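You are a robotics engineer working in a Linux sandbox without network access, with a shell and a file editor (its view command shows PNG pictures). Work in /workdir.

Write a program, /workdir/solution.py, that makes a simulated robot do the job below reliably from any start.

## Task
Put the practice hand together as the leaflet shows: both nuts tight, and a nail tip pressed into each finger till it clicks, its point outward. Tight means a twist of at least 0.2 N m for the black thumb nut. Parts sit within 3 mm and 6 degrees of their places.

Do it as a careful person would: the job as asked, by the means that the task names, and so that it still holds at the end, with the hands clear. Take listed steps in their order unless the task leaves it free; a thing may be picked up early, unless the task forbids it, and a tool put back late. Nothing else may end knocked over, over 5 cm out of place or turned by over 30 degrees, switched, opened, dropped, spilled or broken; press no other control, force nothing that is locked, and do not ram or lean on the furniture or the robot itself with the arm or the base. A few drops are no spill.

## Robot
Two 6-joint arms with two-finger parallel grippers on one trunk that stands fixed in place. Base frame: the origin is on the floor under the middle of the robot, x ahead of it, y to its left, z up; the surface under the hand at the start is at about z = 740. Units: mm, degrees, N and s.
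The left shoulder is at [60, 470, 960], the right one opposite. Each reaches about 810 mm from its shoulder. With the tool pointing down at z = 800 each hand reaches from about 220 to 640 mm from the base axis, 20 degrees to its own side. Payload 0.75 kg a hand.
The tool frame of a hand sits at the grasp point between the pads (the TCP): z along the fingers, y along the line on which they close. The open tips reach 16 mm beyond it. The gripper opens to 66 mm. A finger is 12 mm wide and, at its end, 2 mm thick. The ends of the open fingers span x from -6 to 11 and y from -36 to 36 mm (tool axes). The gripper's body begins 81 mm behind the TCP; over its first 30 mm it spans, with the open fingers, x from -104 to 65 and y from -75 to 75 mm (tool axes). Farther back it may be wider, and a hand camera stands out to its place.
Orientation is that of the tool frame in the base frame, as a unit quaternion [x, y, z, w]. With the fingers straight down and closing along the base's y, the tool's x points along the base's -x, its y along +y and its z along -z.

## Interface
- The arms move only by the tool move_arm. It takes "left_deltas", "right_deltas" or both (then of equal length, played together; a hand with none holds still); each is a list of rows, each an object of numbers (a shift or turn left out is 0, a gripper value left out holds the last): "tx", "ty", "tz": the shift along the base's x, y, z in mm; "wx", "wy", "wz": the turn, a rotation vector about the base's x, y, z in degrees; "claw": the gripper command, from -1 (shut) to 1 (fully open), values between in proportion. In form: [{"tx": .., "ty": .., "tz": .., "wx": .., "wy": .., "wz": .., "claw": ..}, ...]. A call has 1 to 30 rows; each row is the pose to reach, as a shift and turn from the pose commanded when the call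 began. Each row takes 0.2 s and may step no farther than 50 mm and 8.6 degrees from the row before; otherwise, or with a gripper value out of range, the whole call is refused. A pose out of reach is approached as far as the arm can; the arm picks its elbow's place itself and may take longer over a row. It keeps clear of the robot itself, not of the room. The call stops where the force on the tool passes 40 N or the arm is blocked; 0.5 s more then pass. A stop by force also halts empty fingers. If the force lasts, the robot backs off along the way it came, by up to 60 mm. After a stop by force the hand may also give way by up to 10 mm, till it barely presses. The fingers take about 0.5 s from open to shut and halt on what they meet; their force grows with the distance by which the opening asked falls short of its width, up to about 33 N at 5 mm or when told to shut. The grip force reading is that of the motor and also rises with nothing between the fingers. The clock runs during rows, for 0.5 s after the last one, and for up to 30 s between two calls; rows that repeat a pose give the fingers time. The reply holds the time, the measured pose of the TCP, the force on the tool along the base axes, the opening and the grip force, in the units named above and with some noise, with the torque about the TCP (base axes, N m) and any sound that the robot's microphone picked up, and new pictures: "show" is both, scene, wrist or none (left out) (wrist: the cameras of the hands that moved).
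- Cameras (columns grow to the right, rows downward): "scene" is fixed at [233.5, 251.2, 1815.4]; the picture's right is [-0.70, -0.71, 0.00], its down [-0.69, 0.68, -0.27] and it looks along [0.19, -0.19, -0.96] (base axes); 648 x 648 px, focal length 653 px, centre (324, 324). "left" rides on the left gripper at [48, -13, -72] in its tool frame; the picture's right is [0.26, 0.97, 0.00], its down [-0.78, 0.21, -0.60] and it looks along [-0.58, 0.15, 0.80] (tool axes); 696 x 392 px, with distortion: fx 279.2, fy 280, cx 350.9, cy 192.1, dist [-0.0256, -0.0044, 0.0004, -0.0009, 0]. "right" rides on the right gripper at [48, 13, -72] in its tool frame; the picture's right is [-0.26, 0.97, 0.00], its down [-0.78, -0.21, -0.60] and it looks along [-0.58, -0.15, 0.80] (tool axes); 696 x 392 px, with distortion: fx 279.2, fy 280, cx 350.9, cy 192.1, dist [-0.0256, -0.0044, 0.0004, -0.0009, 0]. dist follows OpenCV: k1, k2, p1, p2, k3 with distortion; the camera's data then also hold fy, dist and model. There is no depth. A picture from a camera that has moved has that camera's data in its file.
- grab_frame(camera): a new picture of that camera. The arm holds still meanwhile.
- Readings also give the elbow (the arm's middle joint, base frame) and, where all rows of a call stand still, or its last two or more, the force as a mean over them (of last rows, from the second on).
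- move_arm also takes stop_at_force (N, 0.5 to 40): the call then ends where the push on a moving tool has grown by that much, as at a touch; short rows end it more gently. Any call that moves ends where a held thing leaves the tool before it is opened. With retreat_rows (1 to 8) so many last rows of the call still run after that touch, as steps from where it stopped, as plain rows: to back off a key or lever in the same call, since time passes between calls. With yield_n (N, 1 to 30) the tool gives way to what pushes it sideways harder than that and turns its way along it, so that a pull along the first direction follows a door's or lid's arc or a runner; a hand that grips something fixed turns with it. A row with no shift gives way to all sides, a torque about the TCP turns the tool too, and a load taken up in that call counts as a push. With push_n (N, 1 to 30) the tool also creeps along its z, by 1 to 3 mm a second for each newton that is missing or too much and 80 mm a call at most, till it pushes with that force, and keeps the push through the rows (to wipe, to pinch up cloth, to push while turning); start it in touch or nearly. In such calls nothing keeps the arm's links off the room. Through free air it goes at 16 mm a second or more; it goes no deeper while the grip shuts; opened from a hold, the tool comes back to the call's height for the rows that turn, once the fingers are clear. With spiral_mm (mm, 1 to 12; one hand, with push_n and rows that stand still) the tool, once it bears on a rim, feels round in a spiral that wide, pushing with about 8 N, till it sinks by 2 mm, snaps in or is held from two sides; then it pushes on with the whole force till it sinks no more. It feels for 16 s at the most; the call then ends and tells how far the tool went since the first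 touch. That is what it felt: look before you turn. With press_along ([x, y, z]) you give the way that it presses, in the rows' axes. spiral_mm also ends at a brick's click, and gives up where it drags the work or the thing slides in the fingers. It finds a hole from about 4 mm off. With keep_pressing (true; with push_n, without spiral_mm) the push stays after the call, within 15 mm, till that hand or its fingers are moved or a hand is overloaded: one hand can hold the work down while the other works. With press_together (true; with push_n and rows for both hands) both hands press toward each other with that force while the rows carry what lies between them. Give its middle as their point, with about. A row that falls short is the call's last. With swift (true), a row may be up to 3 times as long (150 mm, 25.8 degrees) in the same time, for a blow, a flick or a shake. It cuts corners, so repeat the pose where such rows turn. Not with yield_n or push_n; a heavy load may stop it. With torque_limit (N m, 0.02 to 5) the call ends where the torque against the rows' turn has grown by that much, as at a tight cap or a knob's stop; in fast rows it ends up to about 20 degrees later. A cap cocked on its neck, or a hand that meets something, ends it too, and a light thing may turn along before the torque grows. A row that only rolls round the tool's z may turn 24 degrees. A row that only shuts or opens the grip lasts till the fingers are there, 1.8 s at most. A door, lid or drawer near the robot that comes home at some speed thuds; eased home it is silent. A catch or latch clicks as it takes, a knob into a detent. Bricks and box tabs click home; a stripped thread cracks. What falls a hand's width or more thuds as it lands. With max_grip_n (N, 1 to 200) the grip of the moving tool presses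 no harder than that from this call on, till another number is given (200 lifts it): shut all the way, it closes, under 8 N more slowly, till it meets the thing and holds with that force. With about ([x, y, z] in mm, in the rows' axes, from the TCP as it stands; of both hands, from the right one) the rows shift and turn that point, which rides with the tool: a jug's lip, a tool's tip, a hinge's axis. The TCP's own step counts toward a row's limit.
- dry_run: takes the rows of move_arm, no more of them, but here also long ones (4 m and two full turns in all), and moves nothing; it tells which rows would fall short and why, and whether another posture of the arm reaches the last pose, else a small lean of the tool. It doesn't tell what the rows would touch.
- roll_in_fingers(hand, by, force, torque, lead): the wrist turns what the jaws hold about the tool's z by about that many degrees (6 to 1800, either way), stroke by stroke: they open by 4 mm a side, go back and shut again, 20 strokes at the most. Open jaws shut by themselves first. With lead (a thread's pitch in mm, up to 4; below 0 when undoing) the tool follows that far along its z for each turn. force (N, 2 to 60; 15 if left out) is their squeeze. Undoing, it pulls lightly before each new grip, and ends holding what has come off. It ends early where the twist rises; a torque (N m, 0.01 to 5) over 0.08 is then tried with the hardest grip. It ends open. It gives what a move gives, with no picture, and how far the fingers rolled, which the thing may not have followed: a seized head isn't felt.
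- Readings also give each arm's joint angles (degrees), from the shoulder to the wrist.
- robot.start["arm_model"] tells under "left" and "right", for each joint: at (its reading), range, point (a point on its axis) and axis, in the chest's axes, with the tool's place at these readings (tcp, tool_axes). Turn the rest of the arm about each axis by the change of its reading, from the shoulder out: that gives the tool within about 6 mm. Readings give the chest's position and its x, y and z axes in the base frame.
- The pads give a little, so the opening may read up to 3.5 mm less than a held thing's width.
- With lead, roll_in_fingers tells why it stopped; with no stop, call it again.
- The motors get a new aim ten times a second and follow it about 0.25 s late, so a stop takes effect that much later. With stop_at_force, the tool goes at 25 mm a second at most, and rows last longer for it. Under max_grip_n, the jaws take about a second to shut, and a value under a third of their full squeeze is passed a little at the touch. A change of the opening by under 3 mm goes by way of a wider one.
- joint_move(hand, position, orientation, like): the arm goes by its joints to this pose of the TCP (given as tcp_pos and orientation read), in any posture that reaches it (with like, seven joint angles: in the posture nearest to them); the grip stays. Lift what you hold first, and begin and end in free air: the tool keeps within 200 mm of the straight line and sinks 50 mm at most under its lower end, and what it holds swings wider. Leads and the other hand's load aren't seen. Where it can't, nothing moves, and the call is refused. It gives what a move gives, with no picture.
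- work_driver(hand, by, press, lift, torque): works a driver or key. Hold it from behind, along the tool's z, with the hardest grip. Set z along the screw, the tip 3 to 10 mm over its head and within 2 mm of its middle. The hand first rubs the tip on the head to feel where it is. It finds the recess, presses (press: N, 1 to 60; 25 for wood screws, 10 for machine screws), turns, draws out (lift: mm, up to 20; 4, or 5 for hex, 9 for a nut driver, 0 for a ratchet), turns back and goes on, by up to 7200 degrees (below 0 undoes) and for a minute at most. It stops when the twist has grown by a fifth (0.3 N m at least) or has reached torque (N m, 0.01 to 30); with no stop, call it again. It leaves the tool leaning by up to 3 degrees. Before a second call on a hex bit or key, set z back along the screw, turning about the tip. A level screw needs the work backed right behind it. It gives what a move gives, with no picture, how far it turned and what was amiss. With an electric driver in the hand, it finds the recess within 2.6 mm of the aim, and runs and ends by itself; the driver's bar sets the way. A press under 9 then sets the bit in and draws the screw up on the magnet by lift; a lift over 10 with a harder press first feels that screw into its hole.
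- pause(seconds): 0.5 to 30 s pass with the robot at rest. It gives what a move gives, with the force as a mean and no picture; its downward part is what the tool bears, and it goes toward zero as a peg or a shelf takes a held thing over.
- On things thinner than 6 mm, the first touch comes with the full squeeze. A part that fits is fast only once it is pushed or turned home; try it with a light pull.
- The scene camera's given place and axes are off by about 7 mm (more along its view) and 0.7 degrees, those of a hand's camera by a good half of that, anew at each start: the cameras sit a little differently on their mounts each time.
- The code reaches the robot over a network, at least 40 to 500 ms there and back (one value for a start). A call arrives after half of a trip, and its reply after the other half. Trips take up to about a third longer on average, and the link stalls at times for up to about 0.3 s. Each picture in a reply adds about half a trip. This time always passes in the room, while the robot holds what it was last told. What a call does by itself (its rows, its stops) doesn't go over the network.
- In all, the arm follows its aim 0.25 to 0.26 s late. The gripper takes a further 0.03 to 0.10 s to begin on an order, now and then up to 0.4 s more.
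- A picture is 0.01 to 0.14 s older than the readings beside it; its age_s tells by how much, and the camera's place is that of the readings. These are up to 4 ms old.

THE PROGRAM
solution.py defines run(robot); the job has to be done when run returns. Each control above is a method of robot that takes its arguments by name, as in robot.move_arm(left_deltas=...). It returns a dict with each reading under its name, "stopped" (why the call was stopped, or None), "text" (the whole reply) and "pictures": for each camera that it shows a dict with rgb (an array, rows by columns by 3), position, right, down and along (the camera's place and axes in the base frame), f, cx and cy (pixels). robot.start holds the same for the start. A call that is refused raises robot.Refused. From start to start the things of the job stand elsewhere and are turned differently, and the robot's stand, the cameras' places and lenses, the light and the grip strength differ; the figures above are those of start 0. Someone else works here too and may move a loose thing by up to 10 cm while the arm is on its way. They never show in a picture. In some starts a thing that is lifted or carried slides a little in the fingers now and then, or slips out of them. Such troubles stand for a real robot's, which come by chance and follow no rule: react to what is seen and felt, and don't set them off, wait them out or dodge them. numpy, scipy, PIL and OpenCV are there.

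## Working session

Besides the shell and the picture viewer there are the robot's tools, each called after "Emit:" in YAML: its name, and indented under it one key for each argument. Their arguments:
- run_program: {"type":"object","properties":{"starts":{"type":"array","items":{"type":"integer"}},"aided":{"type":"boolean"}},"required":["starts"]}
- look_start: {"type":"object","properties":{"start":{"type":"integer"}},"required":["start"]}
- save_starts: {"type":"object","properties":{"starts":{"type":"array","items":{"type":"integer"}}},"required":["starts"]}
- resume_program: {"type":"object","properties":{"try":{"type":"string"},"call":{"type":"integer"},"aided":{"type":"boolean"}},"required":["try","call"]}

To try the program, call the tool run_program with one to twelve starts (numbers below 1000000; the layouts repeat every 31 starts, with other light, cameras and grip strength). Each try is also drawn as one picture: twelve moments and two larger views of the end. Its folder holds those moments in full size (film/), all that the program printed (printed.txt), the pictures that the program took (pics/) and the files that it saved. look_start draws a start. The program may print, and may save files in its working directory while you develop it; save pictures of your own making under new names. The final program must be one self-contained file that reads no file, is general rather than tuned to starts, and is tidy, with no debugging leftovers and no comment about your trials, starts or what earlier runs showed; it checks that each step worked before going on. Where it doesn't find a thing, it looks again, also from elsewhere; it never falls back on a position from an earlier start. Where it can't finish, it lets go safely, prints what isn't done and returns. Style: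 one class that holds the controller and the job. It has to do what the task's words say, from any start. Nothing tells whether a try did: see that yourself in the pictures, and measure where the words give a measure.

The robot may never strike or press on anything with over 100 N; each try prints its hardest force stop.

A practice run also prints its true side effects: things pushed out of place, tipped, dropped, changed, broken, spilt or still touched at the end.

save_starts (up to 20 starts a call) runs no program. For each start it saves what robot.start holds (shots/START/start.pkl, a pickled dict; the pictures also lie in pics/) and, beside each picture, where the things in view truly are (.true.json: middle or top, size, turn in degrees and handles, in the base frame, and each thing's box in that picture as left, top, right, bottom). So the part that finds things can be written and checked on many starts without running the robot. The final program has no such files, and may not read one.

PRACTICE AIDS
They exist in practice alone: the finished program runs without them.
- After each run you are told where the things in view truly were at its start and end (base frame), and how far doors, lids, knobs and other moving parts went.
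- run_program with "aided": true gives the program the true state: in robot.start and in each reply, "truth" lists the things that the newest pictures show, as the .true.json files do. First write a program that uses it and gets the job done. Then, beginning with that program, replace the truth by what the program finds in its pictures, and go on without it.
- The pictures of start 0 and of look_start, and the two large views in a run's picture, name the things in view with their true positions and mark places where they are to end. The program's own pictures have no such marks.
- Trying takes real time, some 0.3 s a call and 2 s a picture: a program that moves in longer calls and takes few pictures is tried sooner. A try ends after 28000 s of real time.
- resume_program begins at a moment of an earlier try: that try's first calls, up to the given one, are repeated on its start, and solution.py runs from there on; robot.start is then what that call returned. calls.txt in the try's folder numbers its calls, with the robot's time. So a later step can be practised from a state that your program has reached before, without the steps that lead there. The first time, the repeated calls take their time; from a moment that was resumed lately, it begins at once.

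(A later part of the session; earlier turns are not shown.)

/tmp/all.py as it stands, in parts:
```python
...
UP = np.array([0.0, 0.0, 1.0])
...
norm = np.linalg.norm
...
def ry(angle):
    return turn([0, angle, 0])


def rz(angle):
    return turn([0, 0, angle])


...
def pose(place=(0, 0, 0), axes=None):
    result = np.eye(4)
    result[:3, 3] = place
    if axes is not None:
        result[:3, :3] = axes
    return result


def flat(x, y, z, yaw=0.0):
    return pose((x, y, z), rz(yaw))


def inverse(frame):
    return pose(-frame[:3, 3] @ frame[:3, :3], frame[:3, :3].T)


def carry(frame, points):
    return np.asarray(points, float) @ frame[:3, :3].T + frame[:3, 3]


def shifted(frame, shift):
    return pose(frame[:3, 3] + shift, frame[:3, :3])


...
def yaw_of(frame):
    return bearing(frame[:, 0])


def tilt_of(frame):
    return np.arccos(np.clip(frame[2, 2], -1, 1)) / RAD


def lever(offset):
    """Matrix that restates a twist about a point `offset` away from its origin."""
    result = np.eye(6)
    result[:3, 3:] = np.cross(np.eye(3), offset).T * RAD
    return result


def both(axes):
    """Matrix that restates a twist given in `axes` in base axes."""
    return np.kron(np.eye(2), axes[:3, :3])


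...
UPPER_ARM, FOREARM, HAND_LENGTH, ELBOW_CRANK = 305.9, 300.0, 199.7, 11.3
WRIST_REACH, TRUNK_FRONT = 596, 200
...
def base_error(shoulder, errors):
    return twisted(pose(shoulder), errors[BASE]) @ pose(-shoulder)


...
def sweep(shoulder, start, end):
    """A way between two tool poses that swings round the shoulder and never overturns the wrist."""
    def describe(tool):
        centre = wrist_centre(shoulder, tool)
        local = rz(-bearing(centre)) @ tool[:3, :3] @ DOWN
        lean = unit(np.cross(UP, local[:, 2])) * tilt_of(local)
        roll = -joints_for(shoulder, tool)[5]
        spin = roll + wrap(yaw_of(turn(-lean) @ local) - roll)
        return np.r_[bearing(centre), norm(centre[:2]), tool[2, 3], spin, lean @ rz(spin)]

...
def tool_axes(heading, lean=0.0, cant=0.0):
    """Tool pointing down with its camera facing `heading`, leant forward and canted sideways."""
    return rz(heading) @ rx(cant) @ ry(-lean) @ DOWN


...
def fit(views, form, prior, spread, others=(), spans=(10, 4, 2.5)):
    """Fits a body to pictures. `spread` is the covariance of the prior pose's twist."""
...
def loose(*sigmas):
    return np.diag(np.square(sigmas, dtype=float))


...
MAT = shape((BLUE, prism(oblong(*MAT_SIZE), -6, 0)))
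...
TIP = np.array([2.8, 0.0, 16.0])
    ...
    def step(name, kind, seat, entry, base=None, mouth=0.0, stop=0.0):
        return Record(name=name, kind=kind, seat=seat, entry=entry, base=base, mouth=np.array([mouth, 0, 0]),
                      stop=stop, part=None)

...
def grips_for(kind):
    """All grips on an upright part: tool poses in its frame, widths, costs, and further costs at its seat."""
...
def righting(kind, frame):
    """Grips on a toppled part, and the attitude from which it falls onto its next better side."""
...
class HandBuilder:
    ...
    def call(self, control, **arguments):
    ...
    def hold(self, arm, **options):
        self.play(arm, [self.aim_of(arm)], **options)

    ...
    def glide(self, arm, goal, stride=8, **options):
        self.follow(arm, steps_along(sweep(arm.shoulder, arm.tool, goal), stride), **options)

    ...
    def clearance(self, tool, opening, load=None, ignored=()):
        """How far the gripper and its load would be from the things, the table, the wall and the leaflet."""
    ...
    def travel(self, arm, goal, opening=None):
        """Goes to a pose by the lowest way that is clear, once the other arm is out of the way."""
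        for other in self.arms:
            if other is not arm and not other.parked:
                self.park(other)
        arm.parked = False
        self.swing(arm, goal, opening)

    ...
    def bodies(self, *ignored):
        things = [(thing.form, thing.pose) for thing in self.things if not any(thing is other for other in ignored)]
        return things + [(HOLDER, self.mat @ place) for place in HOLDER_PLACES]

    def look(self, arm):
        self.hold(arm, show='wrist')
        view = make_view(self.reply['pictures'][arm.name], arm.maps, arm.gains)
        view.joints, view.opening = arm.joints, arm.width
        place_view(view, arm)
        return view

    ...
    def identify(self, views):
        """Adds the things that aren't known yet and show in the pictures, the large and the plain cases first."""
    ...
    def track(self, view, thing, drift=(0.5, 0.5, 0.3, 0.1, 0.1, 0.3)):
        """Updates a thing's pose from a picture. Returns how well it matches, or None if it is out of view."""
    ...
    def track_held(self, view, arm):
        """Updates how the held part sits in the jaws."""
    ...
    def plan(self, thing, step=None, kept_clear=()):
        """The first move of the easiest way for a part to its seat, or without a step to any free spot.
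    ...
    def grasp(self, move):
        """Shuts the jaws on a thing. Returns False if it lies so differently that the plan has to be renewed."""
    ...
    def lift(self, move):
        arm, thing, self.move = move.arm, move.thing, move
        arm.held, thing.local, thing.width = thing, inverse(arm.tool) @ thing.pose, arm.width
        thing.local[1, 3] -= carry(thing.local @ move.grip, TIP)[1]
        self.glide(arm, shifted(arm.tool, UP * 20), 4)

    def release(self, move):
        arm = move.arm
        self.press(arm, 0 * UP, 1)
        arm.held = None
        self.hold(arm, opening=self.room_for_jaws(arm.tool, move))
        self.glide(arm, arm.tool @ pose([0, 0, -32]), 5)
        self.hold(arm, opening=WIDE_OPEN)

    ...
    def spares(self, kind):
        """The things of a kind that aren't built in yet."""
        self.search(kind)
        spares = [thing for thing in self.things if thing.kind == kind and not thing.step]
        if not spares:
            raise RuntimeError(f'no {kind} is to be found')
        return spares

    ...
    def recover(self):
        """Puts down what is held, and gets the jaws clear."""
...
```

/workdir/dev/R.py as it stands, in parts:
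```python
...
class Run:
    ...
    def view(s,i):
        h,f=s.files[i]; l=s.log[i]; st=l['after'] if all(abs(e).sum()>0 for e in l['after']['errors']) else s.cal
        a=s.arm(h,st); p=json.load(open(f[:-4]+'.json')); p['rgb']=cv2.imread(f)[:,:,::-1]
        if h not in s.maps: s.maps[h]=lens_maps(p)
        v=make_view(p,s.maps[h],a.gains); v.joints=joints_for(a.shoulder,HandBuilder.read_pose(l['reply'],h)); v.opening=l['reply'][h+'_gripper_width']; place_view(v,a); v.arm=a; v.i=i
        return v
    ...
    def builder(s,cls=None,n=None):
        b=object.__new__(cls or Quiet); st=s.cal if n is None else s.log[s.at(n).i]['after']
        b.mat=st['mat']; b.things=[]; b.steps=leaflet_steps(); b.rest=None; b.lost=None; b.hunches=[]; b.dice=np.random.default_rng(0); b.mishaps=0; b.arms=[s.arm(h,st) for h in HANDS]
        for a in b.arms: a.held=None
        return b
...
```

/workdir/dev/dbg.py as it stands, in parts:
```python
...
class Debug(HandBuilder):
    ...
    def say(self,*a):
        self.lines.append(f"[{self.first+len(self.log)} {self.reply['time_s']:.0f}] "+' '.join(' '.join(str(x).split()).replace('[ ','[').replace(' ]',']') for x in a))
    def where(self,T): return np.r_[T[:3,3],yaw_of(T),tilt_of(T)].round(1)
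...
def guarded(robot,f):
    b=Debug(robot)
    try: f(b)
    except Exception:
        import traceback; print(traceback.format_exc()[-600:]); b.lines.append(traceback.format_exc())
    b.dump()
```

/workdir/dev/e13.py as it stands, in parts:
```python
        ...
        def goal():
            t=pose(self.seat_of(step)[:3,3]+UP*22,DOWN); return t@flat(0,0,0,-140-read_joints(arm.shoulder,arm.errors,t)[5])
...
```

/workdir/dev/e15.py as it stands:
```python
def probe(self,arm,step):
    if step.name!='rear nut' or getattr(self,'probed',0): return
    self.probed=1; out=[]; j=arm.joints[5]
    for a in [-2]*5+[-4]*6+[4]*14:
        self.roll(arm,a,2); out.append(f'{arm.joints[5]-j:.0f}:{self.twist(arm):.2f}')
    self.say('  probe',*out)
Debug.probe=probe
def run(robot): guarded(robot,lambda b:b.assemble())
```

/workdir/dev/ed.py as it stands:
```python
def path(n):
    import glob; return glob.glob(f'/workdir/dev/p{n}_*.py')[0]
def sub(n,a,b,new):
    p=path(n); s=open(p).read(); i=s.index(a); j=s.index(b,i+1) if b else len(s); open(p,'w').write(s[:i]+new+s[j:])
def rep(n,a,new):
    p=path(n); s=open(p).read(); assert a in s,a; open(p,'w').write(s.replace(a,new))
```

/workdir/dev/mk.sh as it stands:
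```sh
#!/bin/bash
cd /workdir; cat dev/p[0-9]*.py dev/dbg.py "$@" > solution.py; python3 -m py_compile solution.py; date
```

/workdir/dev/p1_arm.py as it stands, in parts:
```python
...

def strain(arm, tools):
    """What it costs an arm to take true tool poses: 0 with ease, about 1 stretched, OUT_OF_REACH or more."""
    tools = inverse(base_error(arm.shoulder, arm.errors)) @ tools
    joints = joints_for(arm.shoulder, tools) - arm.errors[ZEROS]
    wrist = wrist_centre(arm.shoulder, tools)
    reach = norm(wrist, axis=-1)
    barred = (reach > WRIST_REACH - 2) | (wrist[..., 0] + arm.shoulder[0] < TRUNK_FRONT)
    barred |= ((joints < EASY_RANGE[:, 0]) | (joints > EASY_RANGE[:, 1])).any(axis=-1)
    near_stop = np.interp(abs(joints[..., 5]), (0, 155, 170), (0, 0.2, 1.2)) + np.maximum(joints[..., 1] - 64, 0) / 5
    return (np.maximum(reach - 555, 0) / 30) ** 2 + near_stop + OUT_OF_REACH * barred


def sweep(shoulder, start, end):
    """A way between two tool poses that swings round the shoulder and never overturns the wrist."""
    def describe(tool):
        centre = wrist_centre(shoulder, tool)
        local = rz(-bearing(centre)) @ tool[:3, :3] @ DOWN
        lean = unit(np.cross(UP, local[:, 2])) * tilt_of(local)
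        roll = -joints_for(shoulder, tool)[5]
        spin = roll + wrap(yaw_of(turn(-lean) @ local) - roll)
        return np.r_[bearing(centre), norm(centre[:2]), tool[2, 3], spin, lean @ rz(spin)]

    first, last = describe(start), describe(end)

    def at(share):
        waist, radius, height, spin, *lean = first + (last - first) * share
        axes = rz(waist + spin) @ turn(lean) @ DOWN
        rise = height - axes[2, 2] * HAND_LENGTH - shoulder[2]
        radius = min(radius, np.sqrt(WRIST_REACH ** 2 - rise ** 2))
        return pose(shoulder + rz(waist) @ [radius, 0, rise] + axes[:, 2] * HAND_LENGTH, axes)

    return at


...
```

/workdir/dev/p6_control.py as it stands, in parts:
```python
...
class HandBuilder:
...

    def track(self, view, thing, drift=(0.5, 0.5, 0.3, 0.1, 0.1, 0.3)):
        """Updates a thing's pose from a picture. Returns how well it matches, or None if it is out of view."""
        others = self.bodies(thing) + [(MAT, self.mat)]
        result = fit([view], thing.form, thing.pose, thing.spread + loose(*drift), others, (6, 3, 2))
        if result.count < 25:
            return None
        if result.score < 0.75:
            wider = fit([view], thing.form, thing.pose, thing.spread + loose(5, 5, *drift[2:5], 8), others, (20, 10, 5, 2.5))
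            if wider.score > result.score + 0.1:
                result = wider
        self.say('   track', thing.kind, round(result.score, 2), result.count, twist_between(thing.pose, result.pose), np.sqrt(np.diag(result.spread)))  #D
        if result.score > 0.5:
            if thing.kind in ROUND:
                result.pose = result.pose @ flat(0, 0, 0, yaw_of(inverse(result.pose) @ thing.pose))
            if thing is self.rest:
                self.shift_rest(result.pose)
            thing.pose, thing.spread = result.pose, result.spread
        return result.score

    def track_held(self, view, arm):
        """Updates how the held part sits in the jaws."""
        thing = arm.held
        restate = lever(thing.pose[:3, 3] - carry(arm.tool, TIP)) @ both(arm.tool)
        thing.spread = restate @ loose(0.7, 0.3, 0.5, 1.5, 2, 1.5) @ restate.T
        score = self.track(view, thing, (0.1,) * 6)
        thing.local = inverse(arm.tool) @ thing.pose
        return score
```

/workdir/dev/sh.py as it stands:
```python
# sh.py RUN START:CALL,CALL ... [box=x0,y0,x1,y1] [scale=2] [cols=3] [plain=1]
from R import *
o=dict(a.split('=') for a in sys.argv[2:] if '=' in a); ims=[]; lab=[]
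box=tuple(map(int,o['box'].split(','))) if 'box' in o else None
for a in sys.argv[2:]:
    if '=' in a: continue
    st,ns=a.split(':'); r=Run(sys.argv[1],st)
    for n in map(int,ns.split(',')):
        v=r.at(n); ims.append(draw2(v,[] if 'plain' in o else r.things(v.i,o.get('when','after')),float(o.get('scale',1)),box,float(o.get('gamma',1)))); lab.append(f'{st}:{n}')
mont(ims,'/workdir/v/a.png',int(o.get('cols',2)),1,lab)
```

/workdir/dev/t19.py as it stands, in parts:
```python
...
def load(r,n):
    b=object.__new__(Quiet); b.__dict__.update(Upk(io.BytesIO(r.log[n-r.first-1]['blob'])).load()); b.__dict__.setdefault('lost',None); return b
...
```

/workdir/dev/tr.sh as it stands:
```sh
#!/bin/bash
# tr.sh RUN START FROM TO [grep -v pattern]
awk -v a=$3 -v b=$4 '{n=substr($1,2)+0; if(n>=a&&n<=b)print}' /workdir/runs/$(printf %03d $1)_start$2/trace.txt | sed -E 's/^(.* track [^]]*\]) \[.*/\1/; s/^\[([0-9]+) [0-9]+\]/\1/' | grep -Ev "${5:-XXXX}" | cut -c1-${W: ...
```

View /workdir/runs/026_start10/film.png

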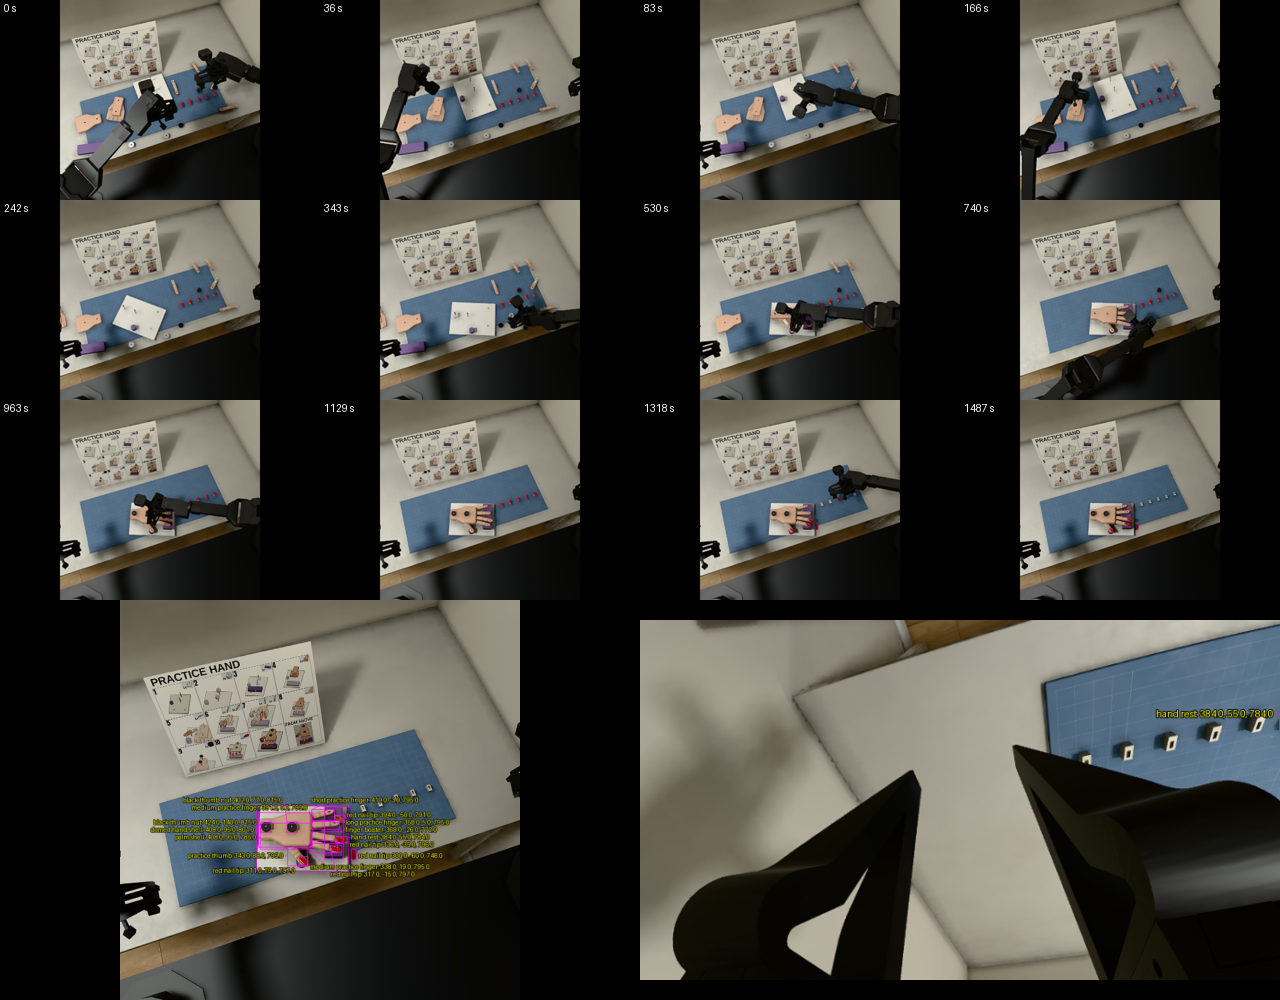

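```bash
cd /workdir/dev; cat p0_geom.py | sed -n 1,108p; cat res.py; cat e16.py | head -30; grep -n "sweep(\|TRUNK_FRONT" p*.py
```

```text
"""Assembles the practice hand with two arms, guided by the hand cameras.

Units are mm, degrees, N and s. A pose is a 4 x 4 matrix. A twist is a shift
followed by a rotation vector, both in base axes and about the pose's origin.
"""
from contextlib import suppress
from functools import lru_cache
from types import SimpleNamespace as Record

import cv2
import numpy as np
from scipy.spatial import ConvexHull
from scipy.spatial.transform import Rotation

cv2.setNumThreads(1)

# ---------------------------------------------------------------- poses

RAD = np.pi / 180
UP = np.array([0.0, 0.0, 1.0])
DOWN = np.diag([-1.0, 1.0, -1.0])
norm = np.linalg.norm


def turn(vector):
    return cv2.Rodrigues(np.asarray(vector, float) * RAD)[0]


def turn_vector(matrix):
    return Rotation.from_matrix(matrix).as_rotvec() / RAD


def rx(angle):
    return turn([angle, 0, 0])


def ry(angle):
    return turn([0, angle, 0])


def rz(angle):
    return turn([0, 0, angle])


def wrap(angle):
    return (angle + 180) % 360 - 180


def unit(vector):
    return vector / np.maximum(norm(vector, axis=-1, keepdims=True), 1e-9)


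def pose(place=(0, 0, 0), axes=None):
    result = np.eye(4)
    result[:3, 3] = place
    if axes is not None:
        result[:3, :3] = axes
    return result


def flat(x, y, z, yaw=0.0):
    return pose((x, y, z), rz(yaw))


def inverse(frame):
    return pose(-frame[:3, 3] @ frame[:3, :3], frame[:3, :3].T)


def carry(frame, points):
    return np.asarray(points, float) @ frame[:3, :3].T + frame[:3, 3]


def shifted(frame, shift):
    return pose(frame[:3, 3] + shift, frame[:3, :3])


def twisted(frame, twist):
    return pose(frame[:3, 3] + twist[:3], turn(twist[3:]) @ frame[:3, :3])


def twist_between(start, end):
    return np.r_[end[:3, 3] - start[:3, 3], turn_vector(end[:3, :3] @ start[:3, :3].T)]


def bearing(vector):
    return np.arctan2(vector[1], vector[0]) / RAD


def yaw_of(frame):
    return bearing(frame[:, 0])


def tilt_of(frame):
    return np.arccos(np.clip(frame[2, 2], -1, 1)) / RAD


def lever(offset):
    """Matrix that restates a twist about a point `offset` away from its origin."""
    result = np.eye(6)
    result[:3, 3:] = np.cross(np.eye(3), offset).T * RAD
    return result


def both(axes):
    """Matrix that restates a twist given in `axes` in base axes."""
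    return np.kron(np.eye(2), axes[:3, :3])


# usage: res.py RUN START CALL  -> appends the saved state to solution.py
import sys,pickle,zlib,base64
sys.path.insert(0,'/workdir/dev')
from L import rundir
d=pickle.load(open(rundir(sys.argv[1],sys.argv[2])+'/log.pkl','rb')); n=int(sys.argv[3])
blob=d['log'][n-d['first']-1]['blob']
open('/workdir/solution.py','a').write('\nRESUME=%r\n'%base64.b85encode(zlib.compress(pickle.dumps((n,d['start'],blob,d['log'][n-d['first']-1]['aims'])))))
def rel(self,move,step):
    return (self.offset(move.thing,step)@self.seat_of(step)[:3,:3]).round(1)
def go(self):
    step=[s for s in self.steps if s.name=='nail of the middle finger'][0]; move=self.move; arm=move.arm; thing=move.thing
    for k,(dx,dy) in enumerate([(3,0),(0,2.5),(-3,0)]+[(0,0)]*9):
        self.take_aim(move,step)
        goal=shifted(self.tool_over(move,step,step.entry+1),self.seat_of(step)[:3,:3]@[dx,dy,0])
        miss=self.approach(arm,goal,carry(thing.local,step.mouth),0.45)
        out=[rel(self,move,step)]
        self.inch(arm,miss-1.5*UP); out.append(rel(self,move,step))
        for f in (3,7):
            self.press(arm,-f*UP); out+=[f,rel(self,move,step),arm.force[2]]
        v=self.look(arm); self.track_held(v,arm)
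        self.say('NOTE',*out,'seen',rel(self,move,step),twist_between(self.seat_of(step),thing.pose)[3:].round(1))
        if self.clicked: break
        self.glide(arm,shifted(arm.tool,UP*(step.entry+10-self.offset(thing,step)[2])),3)
def run(robot): guarded(robot,go)
p1_arm.py:6:WRIST_REACH, TRUNK_FRONT = 596, 200
p1_arm.py:113:    barred = (reach > WRIST_REACH - 2) | (wrist[..., 0] + arm.shoulder[0] < TRUNK_FRONT)
p1_arm.py:119:def sweep(shoulder, start, end):
p6_control.py:137:        self.follow(arm, steps_along(sweep(arm.shoulder, arm.tool, goal), stride), **options)
p6_control.py:197:            across = sweep(arm.shoulder, first, last)
p6_control.py:201:        way = steps_along(sweep(arm.shoulder, arm.tool, first), 20) + steps_along(across, 36, 8)
p6_control.py:202:        self.follow(arm, way + steps_along(sweep(arm.shoulder, last, goal), 20) + [goal], opening=opening)
```

```bash
cd /workdir/dev; python3 - <<'EOF'
from ed import *
rep(1,"WRIST_REACH, TRUNK_FRONT = 596, 200","WRIST_REACH, TRUNK_FRONT = 596, 132")
rep(1,'''def strain(arm, tools):''','''def trunk_gap(tools):
    """How far the gripper and the wrist stay ahead of the robot's body."""
    ahead = tools[..., 0, :3]
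    rear = np.minimum(ahead @ [-12, 0, -100] - abs(ahead) @ [92, 75, 20], -ahead[..., 2] * HAND_LENGTH - 45)
    return tools[..., 0, 3] + rear - TRUNK_FRONT


def strain(arm, tools):''')
rep(1,"(wrist[..., 0] + arm.shoulder[0] < TRUNK_FRONT)","(trunk_gap(tools) < 8)")
rep(1,'''def sweep(shoulder, start, end):
    """A way between two tool poses that swings round the shoulder and never overturns the wrist."""
''','''def sweep(arm, start, end):
    """A way between two true tool poses that swings round the shoulder and never overturns the wrist."""
    shoulder, base = arm.shoulder, base_error(arm.shoulder, arm.errors)

''')
rep(1,"first, last = describe(start), describe(end)","first, last = describe(inverse(base) @ start), describe(inverse(base) @ end)")
rep(1,"""        return pose(shoulder + rz(waist) @ [radius, 0, rise] + axes[:, 2] * HAND_LENGTH, axes)
""","""        tool = pose(shoulder + rz(waist) @ [radius, 0, rise] + axes[:, 2] * HAND_LENGTH, axes)
        return base @ shifted(tool, [max(-trunk_gap(tool), 0), 0, 0])
""")
rep(6,"sweep(arm.shoulder,","sweep(arm,")
sub(6,"    def track_held(",None,'''    def track_held(self, view, arm):
        """Updates how the held part sits in the jaws, in which it may also have swung."""
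        thing, tips = arm.held, arm.tool @ pose(TIP)
        restate = lever(thing.pose[:3, 3] - tips[:3, 3]) @ both(arm.tool)
        thing.spread = restate @ loose(0.7, 0.3, 0.5, 1.5, 2, 1.5) @ restate.T
        swings = [tips @ pose(axes=ry(angle)) @ inverse(tips) @ thing.pose for angle in range(-75, 76, 10)]
        score = self.track(view, thing, (0.1,) * 6, swings)
        thing.local = inverse(arm.tool) @ thing.pose
        return score
''')
sub(6,"    def track(self","        self.say('   track'",'''    def track(self, view, thing, drift=(0.5, 0.5, 0.3, 0.1, 0.1, 0.3), guesses=()):
        """Updates a thing's pose from a picture. Returns how well it matches, or None if it is out of view."""
        others = self.bodies(thing) + [(MAT, self.mat)]
        result = fit([view], thing.form, thing.pose, thing.spread + loose(*drift), others, (6, 3, 2))
        if result.count < 25:
            return None
        if result.score < 0.75:
            ways = [(thing.pose, thing.spread + loose(5, 5, *drift[2:5], 8))]
            ways += [(guess, loose(3, 3, 3, 4, 4, 4)) for guess in guesses]
            wider = max((fit([view], thing.form, *way, others, (20, 10, 5, 2.5)) for way in ways),
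                        key=lambda one: one.score * (one.count >= 25))
            if wider.score > result.score + 0.1:
                result = wider
''')
EOF
cat > e17.py <<'EOF'
def go(self):
    thing=[t for t in self.things if t.kind=='dome'][0]; arm=self.arms[0]
    for x,z,lean in [(-40,1.5,0),(-33,1.5,0),(-27,1.5,0),(-21,1.5,0),(-33,5,0),(-33,4,25),(-48,1.5,0),(-33,4,-25)]:
      try:
        gs=[pose((x,0,z),tool_axes(f,lean,0))@pose(-TIP) for f in (0,180)]
        g=min(gs,key=lambda g:strain(arm,thing.pose@g))
        if strain(arm,thing.pose@g)>10: self.say('NOTE skip',x,z,lean); continue
        move=Record(arm=arm,thing=thing,grip=g,width=61,ignored=[thing])
        if not self.grasp(move): self.grasp(move)
        P=thing.pose; T=arm.tool; out=[x,z,lean,arm.width,carry(inverse(P)@T,TIP).round(1)]
        self.lift(move)
        def meas():
            s=self.track_held(self.look(arm),arm); out.extend(['|',round(s or 0,2),round(tilt_of(g@thing.local),1),arm.width])
        meas()
        self.glide(arm,shifted(arm.tool,UP*70),6); meas()
        H=arm.tool
        self.travel(arm,shifted(H,[-90,-60,20])@flat(0,0,0,40)); self.travel(arm,H); meas()
        self.call('pause',seconds=10); meas()
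        self.say('NOTE',*out)
        move.goal=flat(490,400,746,yaw_of(P))
        self.glide(arm,shifted(move.goal@g,UP*70+40*move.goal[:3,0]),6)
        self.glide(arm,shifted(move.goal@g,UP*1),3); self.release(move); thing.pose=move.goal
        self.track(self.look(arm), thing, (2, 2, 0.5, 0.5, 0.5, 3))
      except RuntimeError as e:
        self.say('NOTE fail',x,z,lean,e); arm.held=None; self.hold(arm,opening=66); self.recover(); thing=self.spares('dome')[0]
def run(robot): guarded(robot,go)
EOF
bash mk.sh dev/e17.py; python3 res.py 26 32 374
```

```text
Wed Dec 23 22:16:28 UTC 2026
```

Emit:
resume_program:
  try: "026_start32"
  call: 374

```text
start 32: the program ran to its end; ended at 1149 s after 167 calls; force stops 1, the hardest at 40 N; side effects: none; picture: runs/027_start32/film.png
truly, at the start (base frame, mm): hand rest middle [461.0, 25.0, 784.0], turned -90.0 degrees; round riser middle [283.0, 150.0, 749.0], turned -149.0 degrees; round riser middle [283.0, 284.0, 749.0], turned 110.0 degrees; finger bolster middle [421.0, 246.0, 760.0], turned 96.0 degrees; palm shell middle [538.0, 247.0, 755.0], turned 91.0 degrees; practice thumb middle [491.0, -247.0, 755.0], turned 73.0 degrees; medium practice finger middle [556.0, -110.0, 755.0], turned 60.0 degrees; long practice finger middle [556.0, -359.0, 755.0], turned -16.0 degrees; medium practice finger middle [621.0, -231.0, 749.0], turned -8.0 degrees; short practice finger middle [513.0, -184.0, 755.0], turned 63.0 degrees; domed hand shell middle [504.0, 420.0, 752.0], turned -134.0 degrees; black thumb nut middle [483.0, -99.0, 752.0], turned -98.0 degrees; black thumb nut middle [284.0, -126.0, 746.0], turned -131.0 degrees; red nail tip middle [408.0, -130.0, 757.0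], turned -90.0 degrees; red nail tip middle [408.0, -180.0, 757.0], turned -90.0 degrees; red nail tip middle [408.0, -230.0, 757.0], turned -90.0 degrees
truly, at the end (base frame, mm): hand rest middle [365.0, 34.0, 784.0], turned -29.0 degrees; finger bolster middle [333.0, -42.0, 772.0], turned 151.0 degrees; palm shell middle [396.0, 70.0, 785.0], turned -31.0 degrees; practice thumb middle [331.0, 75.0, 795.0], turned -77.0 degrees; medium practice finger middle [360.0, -20.0, 795.0], turned -24.0 degrees; long practice finger middle [334.0, -12.0, 795.0], turned -33.0 degrees; medium practice finger middle [313.0, 8.0, 795.0], turned -42.0 degrees; short practice finger middle [388.0, -27.0, 795.0], turned -13.0 degrees; domed hand shell middle [468.0, 401.0, 753.0], turned -132.0 degrees; black thumb nut middle [483.0, -99.0, 752.0], turned -98.0 degrees; black thumb nut middle [284.0, -126.0, 746.0], turned -131.0 degrees; red nail tip middle [408.0, -130.0, 757.0], turned -90.0 degrees; red nail tip middle [408.0, -180.0, 757.0], turned -90.0 degrees; red nail tip middle [408.0, -230.0, 757.0], turned -90.0 degrees; red nail tip middle [408.0, -280.0, 757.0], turned -90.0 degrees; red nail tip middle [408.0, -330.0, 757.0], turned -90.0 degrees
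wall 320 cpu 11
```

```bash
cd /workdir/dev; grep NOTE ../runs/027*/trace.txt
```

```text
[392 816] NOTE -40 1.5 0 58.5 [-40.8 -0.7 1.6] | 0.87 0.1 58.5 | 0.87 0.1 58.5 | 0.87 0.2 58.5 | 0.88 0.6 58.5
[416 872] NOTE -33 1.5 0 62.3 [-34.4 -0.1 1.3] | 0.95 0.3 62.3 | 0.94 0.6 62.3 | 0.94 1.1 62.3 | 0.94 2.1 62.3
[433 902] NOTE fail -27 1.5 0 the jaws missed the dome
[443 917] NOTE fail -21 1.5 0 stopped in row 2 (left hand): the force on the tool passed its limit at 40 N (the readings are from after the stop); the commanded pose is now the measured one
[463 961] NOTE -33 5 0 59.7 [-33. -0.1 5.3] | 0.94 11.8 59.3 | 0.9 32.8 59.3 | 0.9 46.0 59.3 | 0.89 46.4 59.3
[487 1019] NOTE -33 4 25 63.5 [-35. -0.3 4.6] | 0.93 12.2 63.1 | 0.92 23.8 62.7 | 0.92 24.4 62.7 | 0.92 25.4 62.3
[510 1074] NOTE -48 1.5 0 57.4 [-48.5 0.1 1.6] | 0.84 0.5 57.4 | 0.83 0.6 57.4 | 0.83 0.8 57.4 | 0.83 1.3 57.4
[534 1132] NOTE -33 4 -25 59.7 [-33.7 -1. 2.8] | 0.9 11.8 59.3 | 0.93 23.7 59.3 | 0.92 25.0 59.3 | 0.92 26.1 59.3
```

```bash
cd /workdir/dev; for s in 6 46 10; do awk '/MOVE nail/{f=1;printf "\n%s %s: ",$1,$7} f&&/enter/{printf "e%s ",$6} f&&/press/{printf "%s:%s(%s) ",$4,$11,$14} f&&/ in \[/{printf "in%s=%s ",$1,$6} /snap/{printf "SNAP "}' ../runs/026_start$s/trace.txt | tr -d ']' | grep 'e[0-9]'; done; python3 sh.py 26 10:663,673,767,776,647,708,748 6:741 box=260,40,420,200 scale=2.5 cols=4
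```

```text
[694 thumb: e5.94 3:4.01(4.5) 7:3.61(6.9) in[716=3.53 12:2.75(8.1) SNAP 17:0.25(13.7) 
[723 index: e6.49 3:4.88(4.3) 7:4.38(6.3) 12:3.(9.1) in[742=2.5 SNAP 12:0.8(7.9) 
[748 middle: e6.51 3:6.11(4.3) 7:4.92(7.2) 12:3.4(9.1) in[769=2.9 SNAP 12:0.89(7.1) 
[775 ring: e6.69 3:4.8(2.3) 7:4.31(5.5) 12:2.01(9.1) in[797=1.61 SNAP 12:-0.79(7.6) 
[803 little: e6.44 3:5.12(4.1) 7:3.69(5.4) in[823=3.51 SNAP 12:0.5(6.5) 
[855 thumb: e6.46 3:4.7(4.1) 7:3.9(6.9) in[873=3.7 12:2.4(9.3) SNAP 17:-0.6(10.6) 
[880 index: e6.87 3:5.91(3.7) 7:4.92(6.8) 12:2.44(8.8) in[900=3.01 SNAP 12:1.38(8.) 
[906 middle: e6.67 3:5.67(4.6) 7:4.12(6.3) 12:2.31(9.1) in[925=2.8 SNAP 12:1.08(9.) 
[931 ring: e6.93 3:5.76(2.3) 7:3.99(5.5) in[950=4.03 e6.41 3:4.74(4.2) 7:4.45(7.) 12:2.65(8.2) in[963=2.19 SNAP 12:-0.2(6.5) 
[969 little: e6.55 3:5.27(4.3) 7:4.39(7.1) 12:2.57(8.9) in[990=2.35 SNAP 12:-0.26(6.7) 
[627 thumb: e6.69 3:4.09(5.4) 7:3.29(7.) in[647=3.26 SNAP 12:0.75(6.9) 
[653 index: e5.9 3:4.51(2.3) 7:3.21(10.5) in[673=3.26 12:3.28(12.4) 17:3.18(13.5) 22:3.07(16.6) 27:2.88(20.8) 32:2.86(21.8) 
[691 index: e5.65 3:2.85(3.6) in[710=2.96 12:2.37(13.2) 17:1.84(13.4) 22:-0.06(11.4) SNAP 27:-2.18(17.1) 
[729 middle: e5.85 3:4.28(2.6) 7:3.79(6.2) in[750=3.95 12:1.75(7.5) SNAP 17:-1.94(9.1) 
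[757 ring: e6.76 3:4.11(2.) 7:2.89(7.8) in[776=3.06 12:2.96(11.9) 17:2.75(14.2) 22:2.56(16.9) 27:2.46(18.2) 32:2.28(21.2) 
```

View /workdir/v/a.png

```text
read_image /workdir/v/a.png failed: ret.returncode=1, ret.stderr=b'convert: the picture is 4200x1000 pixels; each side may be at most 4096\n'
```

```bash
cd /workdir/dev; cat t19.py; cat > t24.py <<'EOF'
from t19 import *
import collections
r=Run(sys.argv[1],sys.argv[2]); b=load(r,int(sys.argv[3])); step=[s for s in b.steps if not s.part][0]
for t in b.things:
    if t.kind==step.kind and not t.step:
        print(step.name,b.where(inverse(b.mat)@t.pose),t.pose[2,:3].round(2),[round(norm((t.pose[:3,3]-a.shoulder)[:2])) for a in b.arms])
        g=righting(t.kind,t.pose)[0] if tilt_of(t.pose)>55 else grips_for(t.kind)
        T=t.pose@g.tools; st=np.min([strain(a,T) for a in b.arms],axis=0)
        print(len(T),(st<50).sum(),np.sort([b.clearance(x,w+5,None,[t]) for x,w in zip(T[st<50],g.widths[st<50])])[::-1][:12].round(1))
        print(b.plan(t,step).cost)
EOF
bash mk.sh dev/e15.py; python3 t24.py 26 13 374; python3 t24.py 26 11 386; python3 sh.py 26 11:372,376,384 13:295,303,322 cols=3 box=130,0,580,300; grep found ../runs/026_start13/trace.txt | grep medium
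```

```text
# offline re-identify: t19.py RUN START STATE_CALL view calls...
from R import *
import io,time
exec(open('/workdir/dev/dbg.py').read().split('class Pk(')[1].join(['class Pk(','']).split('class Debug')[0])
def load(r,n):
    b=object.__new__(Quiet); b.__dict__.update(Upk(io.BytesIO(r.log[n-r.first-1]['blob'])).load()); b.__dict__.setdefault('lost',None); return b
if __name__=='__main__':
    a=list(map(int,sys.argv[1:])); r=Run(a[0],a[1]); b=load(r,a[2]); vs=[r.view(i) for i in r.idx if a[2]<=i+r.first<a[3]]
    print(len(vs),[k for k in FORMS if b.lacking(k)]); t=time.time(); b.identify(vs); print(round(time.time()-t,1),np.round(b.hunches[:3]))
    mont([draw2(v,b.bodies()) for v in vs[:4]],'/workdir/v/a.png',2,1)
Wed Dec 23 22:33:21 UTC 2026
ring finger [  68.8 -476.6   11.6 -159.7  173.9] [-0.07  0.08 -0.99] [1037, 468]
72 35 [-0.2 -0.7 -1.1 -1.4 -1.4 -1.4 -1.4 -1.4 -1.5 -1.9 -2.  -2. ]
50
middle finger [ 150.5 -380.4    7.6  111.1  102.6] [ 0.14  0.97 -0.22] [992, 574]
72 0 []
50
[55 118] found medium finger 0.95 [591.6 -203.1 745.6 165. 2.]
[55 118] found medium finger 0.89 [283.7 12.1 743. -130.6 6.2]
[303 657] found medium finger 0.98 [513.9 -474.1 739.8 -176.7 0.1]
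[322 703] found medium finger 0.97 [527.3 -455.7 757.6 -159.7 173.9]
```

View /workdir/v/a.png

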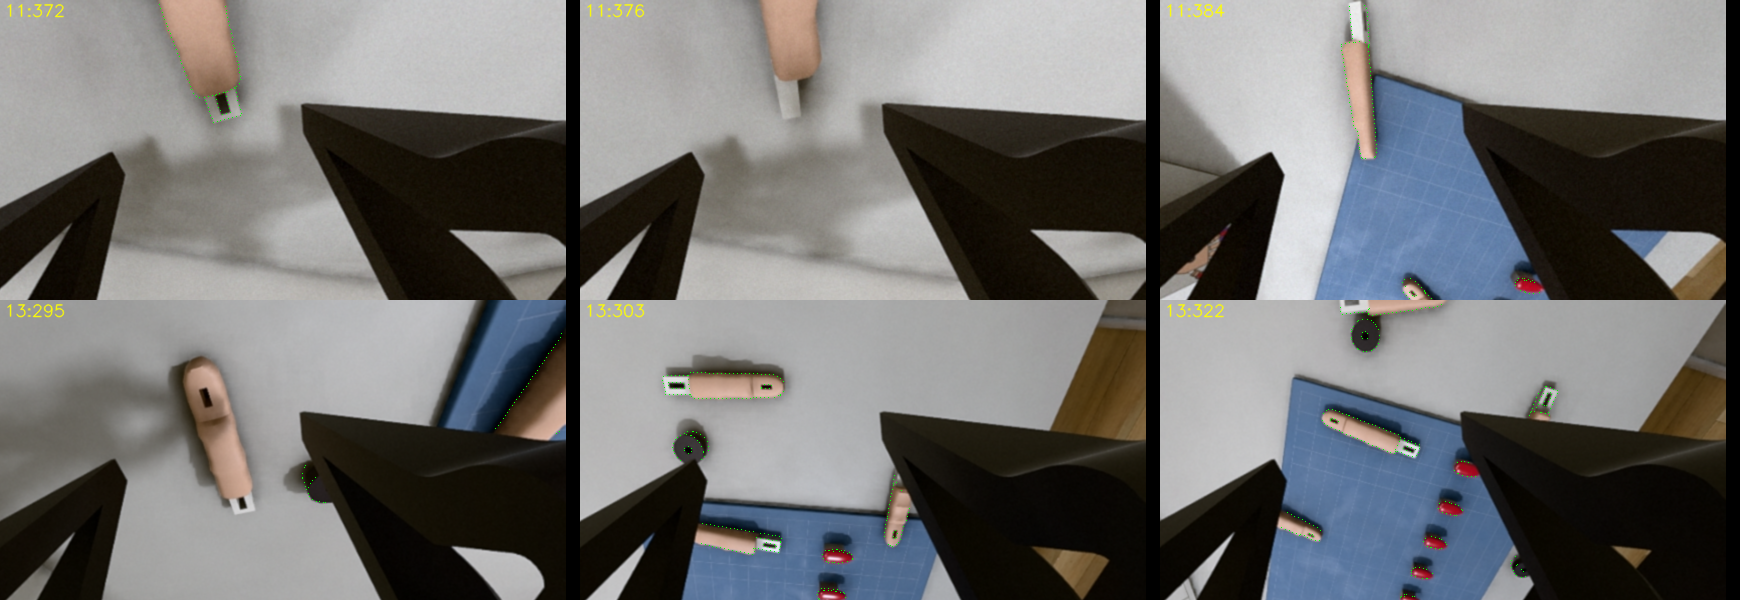

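```bash
cd /workdir/dev; bash tr.sh 26 46 55 82 'approach|found (nail|ris|nut|dom|bol|pal|res|thu|med)'; echo; bash tr.sh 26 46 346 385 'approach'; bash tr.sh 26 46 430 445 approach;  python3 sh.py 26 46:72,350,434 cols=3 box=130,0,580,300 when=before
```

```text
55 calibrated right 1.0 [-0.21 -0.25 -0.16 1.8 1.1 2.82 0.03 0.01 -0.07 -0.06 -8.85 -1.06 -1.82 0.23 0.11 -0.47 2.68 -4.01 0.54 -0. 0.29 0.02]
55 found short finger 0.96 [360.4 -182.6 746. 162.2 0.]
55 found long finger 0.71 [619.9 -501.4 739.8 -96.5 0.1]
55 DRAG [500. -25. 180.] 73.1 [407. 20. -110.] 1.5
55 MOVE ~short finger 0.1 right [-30.25 0. 3.5] [0. 0. 180.] [370.7 -455. 740. 179.8 0.] relay
57 track short finger 0.96 163 [0.39 0.25 -0.04 -0.02 0.45 -0.13]
63 closed 12.0 28.7 [-1.32 -0.34 0.3 0.05 -0.08 0.22]
66 track short finger 0.51 123 [0.14 0.02 0.31 0.26 0.43 0.27]
72 track short finger 0.29 150 [0.11 0.41 0.09 -0.05 0.02 1.15]
72 TROUBLE the short finger does not lie as it was put down
80 found short finger 0.86 [380.5 -452.9 749.4 -178.7 13.7]
80 DRAG [500. -25. 180.] 73.1 [407. 20. -110.] 1.5
80 MOVE ~medium finger 0.2 right [-36.75 0. 3.5] [0. 0. 180.] [546. -355.6 746. 179.8 0.] relay
82 track medium finger 0.92 174 [0.26 0.68 -0.08 -0.48 -0.21 -0.3]

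348 track rest 0.96 115 [0.47 0.06 0.05 0.05 0.04 -0.05]
348 final 0.87 [0.06 -1.72 -0.76 -0.14 -0.88 0.35]
348 MOVE middle finger 1.1 right [-42.75 0. 3.5] [16. -0. 179.] [382.6 -45.3 785.9 -118. 0.2] 
350 track long finger 0.52 103 [-0.65 -1.27 -0.09 -0.02 -0.07 -0.89]
350 TROUBLE the long finger is not where it was
385 found long finger 0.94 [344.1 -431.4 739.7 -47. 0.1]
385 MOVE middle finger 1.0 right [-42.75 0. 3.5] [16. -0. 179.] [382.6 -45.3 785.9 -118. 0.2] 
432 track rest 0.96 134 [0.16 -0.05 -0.19 0.02 0.01 0.02]
432 final 0.82 [-0.55 0.39 0.24 0.06 -0.55 -0.23]
432 MOVE little finger 1.5 right [-34.25 0. 3.5] [16. -0. 179.] [437.9 -55.4 785. -96.9 0.3] 
434 track short finger 0.27 157 [2.39 1.43 0.19 0.04 -0.54 -0.41]
434 TROUBLE the short finger is not where it was
442 found short finger 0.96 [418.6 -451.1 740.2 179.3 0.1]
442 MOVE little finger 1.8 right [-34.25 0. 3.5] [16. -0. 179.] [437.9 -55.4 785. -96.9 0.3] 
444 track short finger 0.93 148 [-0.26 0.28 -0.29 -0.24 0.04 -0.19]
```

View /workdir/v/a.png

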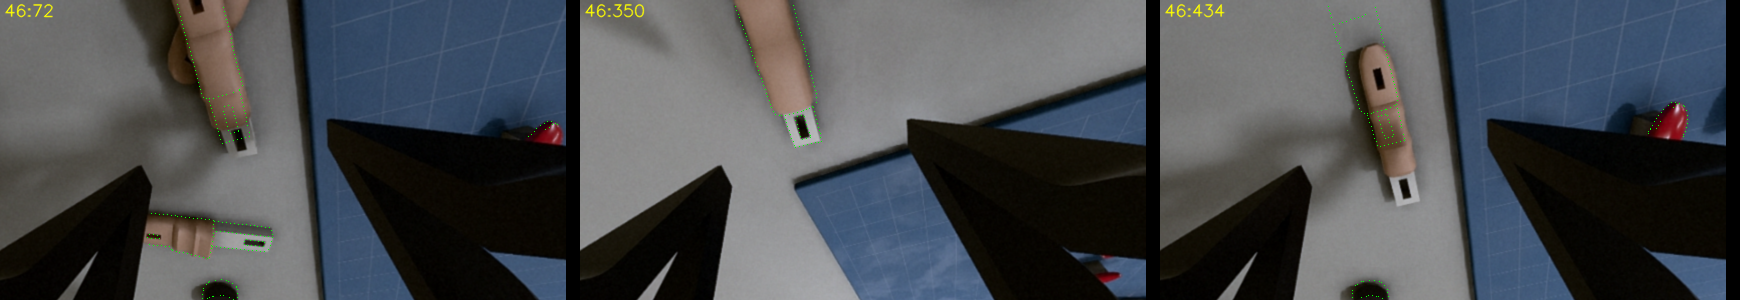

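```bash
cd /workdir/dev; grep "^\[55 .*found" ../runs/026_start46/trace.txt | grep -E "finger|thumb"; cat > t25.py <<'EOF'
from R import *
n,st=sys.argv[1:3]; r=Run(n,st); b=r.builder(); last=max(i for i in r.idx if not all(abs(e).sum()>0 for e in r.log[i]['before']['errors'])); vs=[r.view(i) for i in r.idx if i<=last]
om=b.matches
def mm(views,maps,kind,side):
    f=om(views,maps,kind,side)
    if kind in sys.argv[3:]: print(kind,round(tilt_of(side)),[(round(float(m.score),2),*map(int,b.where(m.pose)[[0,1,3,4]])) for m in f if m.score>0.5])
    return f
b.matches=mm; b.say=lambda *a:0; b.identify(vs)
EOF
python3 t25.py 26 46 'long finger' 'medium finger'; sed -n '/^def colour_maps/,$p' p4_find.py
```

```text
[55 118] found medium finger 0.99 [620.6 -495.6 739.7 -96.5 0.]
[55 118] found short finger 0.96 [360.4 -182.6 746. 162.2 0.]
[55 118] found thumb 0.95 [468.9 -487.6 740.1 -113.4 0.1]
[55 118] found medium finger 0.95 [321.4 -89. 739.5 -112.4 0.]
[55 118] found long finger 0.71 [619.9 -501.4 739.8 -96.5 0.1]
long finger 0 [(0.71, 619, -501, -96, 0), (0.64, 319, -94, -112, 0)]
medium finger 0 [(0.99, 620, -495, -96, 0), (0.93, 321, -89, -112, 0), (0.57, 354, -181, 163, 1)]
long finger 90 [(0.82, 345, -425, -44, 81)]
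long finger 90 [(0.65, 335, -437, -39, 93)]
long finger 180 [(0.52, 354, -445, 135, 173), (0.53, 340, -431, -43, 175)]
def colour_maps(views, slabs, height):
    """The table from above, as a map for each tint: 1 where it shows, -1 where it doesn't, 0 unseen."""
    mat = slabs[0][0]
    cells = np.stack(np.meshgrid(*map(np.arange, MAP_SHAPE[::-1])), axis=-1) * CELL + MAP_CORNER
    points = carry(mat, np.dstack([cells, np.zeros(MAP_SHAPE)]))
    points[..., 2] = cv2.blur(ground_under(slabs, points), (15, 15)) + height
    maps, total = {}, np.full(MAP_SHAPE, 1e-12, np.float32)
    for view in views:
        pixels, depth = project(view, points)
        sight = points - view.pose[:3, 3]
        floor = cells[..., 0] - sight @ mat[:3, 0] * height / sight[..., 2] < TABLE_FRONT
        seen = (sample(view.clear, pixels) > 0.99) & (depth > 30)
        weight = (seen * (-sight[..., 2] / norm(sight, axis=2)) ** 16 * (200 / sight[..., 2]) ** 4).astype(np.float32)
        rgb = sample(view.rgb, pixels)
        classes = colour_classes(rgb)
        classes[SKIN] *= ~floor
        light = rgb.max(axis=2) + 5
        for tint, size, limit in ((HOLE, 7, 0.25), (BLACK, 27, 0.3)):
            around = cv2.morphologyEx(light, cv2.MORPH_CLOSE, np.ones((size, size), np.uint8))
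            classes[tint] = np.clip((1 - light / around - limit) / 0.2, 0, 1)
        classes[BLACK] *= 1 - classes[BLUE] - classes[PURPLE] - classes[RED]
        classes[WHITE] *= 1 - classes[BLACK]
        for tint, share in classes.items():
            maps[tint] = maps.get(tint, 0) + weight * (2 * share - 1)
        total += weight
    return {tint: (votes / total).astype(np.float32) for tint, votes in maps.items()}


def vacancy(mat, outlines):
    """A map of the table that is 0 within the outlines of sets of points, and 1 elsewhere."""
    vacant = np.ones(MAP_SHAPE, np.uint8)
    for points in outlines:
        corners = (carry(inverse(mat), points)[:, :2] - MAP_CORNER) / CELL
        cv2.fillConvexPoly(vacant, cv2.convexHull(corners.round().astype(np.int32)), 0)
    return vacant


def stencils(form, axes, cell):
    """Weights over a body seen from above, for each tint. They sum to one on a perfect match."""
    half = int((norm(form.points @ axes[:2].T, axis=1).max() + 9) / cell)
    canvas = np.zeros((2 * half + 1, 2 * half + 1), np.uint8)
    for tint, points in sorted(form.pieces, key=lambda piece: (piece[1] @ axes[2]).max()):
        corners = ((points @ axes[:2].T / cell + half) * 16).round().astype(np.int32)
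        cv2.fillConvexPoly(canvas, cv2.convexHull(corners), int(tint), shift=4)
    masks = {tint: canvas == tint for tint in set(form.tints) - {STEEL}}
    weights = {tint: mask / np.sqrt(mask.sum()) for tint, mask in masks.items() if mask.any()}
    ring = (cv2.dilate(canvas, np.ones((7, 7), np.uint8)) > 0) & (canvas == 0)
    if set(weights) != {WHITE, HOLE}:
        weights[form.tints[0]] -= ring / np.sqrt(ring.sum())
    total = sum(abs(weight).sum() for weight in weights.values())
    return {tint: (weight / total).astype(np.float32) for tint, weight in weights.items()}


def likely_places(maps, vacant, mat, kind, side, count):
    """The poses on the table at which a kind of thing, turned onto one side, matches the colour maps best."""
    form = FORMS[kind]
    coarse = 1 + int(form.radius / 65)
    maps = {tint: np.ascontiguousarray(cv2.blur(maps[tint], (coarse | 1,) * 2)[::coarse, ::coarse])
            for tint in set(form.tints) - {STEEL}}
    best, heading = 0, 0
    for yaw in range(0, 360, 360 if kind in ROUND and side[2, 2] > 0.9 else 6 if form.radius > 25 else 15):
        score = sum(cv2.filter2D(maps[tint], -1, weights, borderType=cv2.BORDER_CONSTANT)
                    for tint, weights in stencils(form, rz(yaw) @ side, CELL * coarse).items())
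        best, heading = np.maximum(best, score), np.where(score > best, yaw, heading)
    places, best = [], best * vacant[::coarse, ::coarse]
    while len(places) < count and best.max() > 0.4:
        row, column = np.unravel_index(best.argmax(), best.shape)
        spot = np.array([column, row]) * CELL * coarse + MAP_CORNER
        places.append(mat @ pose([*spot, 0], rz(heading[row, column]) @ side))
        cv2.circle(best, (int(column), int(row)), 13, 0, -1)
    return places


def lying_poses(form, slabs, frame):
    """The ways in which a body may lie here, flat or tipped over a slab's edge, each with its spread."""
    points = carry(frame, form.points)
    grounds = np.unique(ground_under(slabs, points))
    rocking = 0.3 if tilt_of(frame) < 5 else 8
    ways = [(shifted(frame, UP * (ground - points[:, 2].min())), loose(6, 6, 0.5, rocking, rocking, 6))
            for ground in grounds[[0, -1]]]
    if grounds[-1] > MAT_TOP + 2 * PLATE_TOP:
        return [(shifted(frame, UP * (ground - points[:, 2].min() - 2)), loose(6, 6, 4, 10, 10, 6))
                for ground in np.unique(grounds // 4 * 4 + 2)]
    if len(grounds) == 1:
        return ways[:1]
    top, size = next(slab for slab in slabs if slab[0][2, 3] == grounds[-1])
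    middle, drop = carry(frame, form.middle), np.ptp(grounds)
    local = carry(inverse(top), middle)[:2]
    axis = np.argmax(abs(local) - size / 2)
    outward = top[:3, axis] * np.sign(local[axis])
    overhang = abs(local[axis]) - size[axis] / 2
    extent = ((points - middle) @ outward).max()
    ways = [way for way, possible in zip(ways, (overhang > extent - 6, overhang < 0.2 * extent + 4)) if possible]
    for lying in {max(extent + overhang + change, 1.5 * drop) for change in ((-6, 0) if extent < 25 else (0,))}:
        if lying > 0.6 * extent:
            axes = turn(np.cross(UP, outward) * np.arcsin(drop / lying) / RAD)
            tipped = pose(middle, axes) @ shifted(frame, -middle)
            lowest = carry(tipped, form.points)[:, 2].min()
            ways.append((shifted(tipped, UP * (grounds[0] - lowest)), loose(6, 6, 1.2, 6, 6, 6)))
    return ways


def best_views(views, form, frame, count):
    """The pictures that show a body best."""
    def worth(view):
        pixels, depth = project(view, carry(frame, form.points))
        shown = ((sample(view.clear, pixels) > 0.99) & (depth > 20)).mean()
        sight = view.pose[:3, 3] - frame[:3, 3]
        return shown ** 2 * sight[2] / norm(sight) ** 2

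    return [view for view in sorted(views, key=worth, reverse=True)[:count] if worth(view) > 0]


def gap(first, second, enough=25.0):
    """About how far apart two (shape, pose) bodies are; below zero if they overlap."""
    apart = norm(carry(first[1], first[0].middle) - carry(second[1], second[0].middle))
    if apart > first[0].radius + second[0].radius + enough:
        return enough
    least = enough
    for (form, frame), (other, other_frame) in ((first, second), (second, first)):
        points = carry(inverse(other_frame) @ frame, form.samples)
        points = points[(abs(points - other.middle) < other.half + least).all(axis=1)]
        if len(points):
            heights = points @ other.planes[:, :3].T + other.planes[:, 3]
            least = min(least, np.maximum.reduceat(heights, other.starts, axis=1).min())
    return least
```

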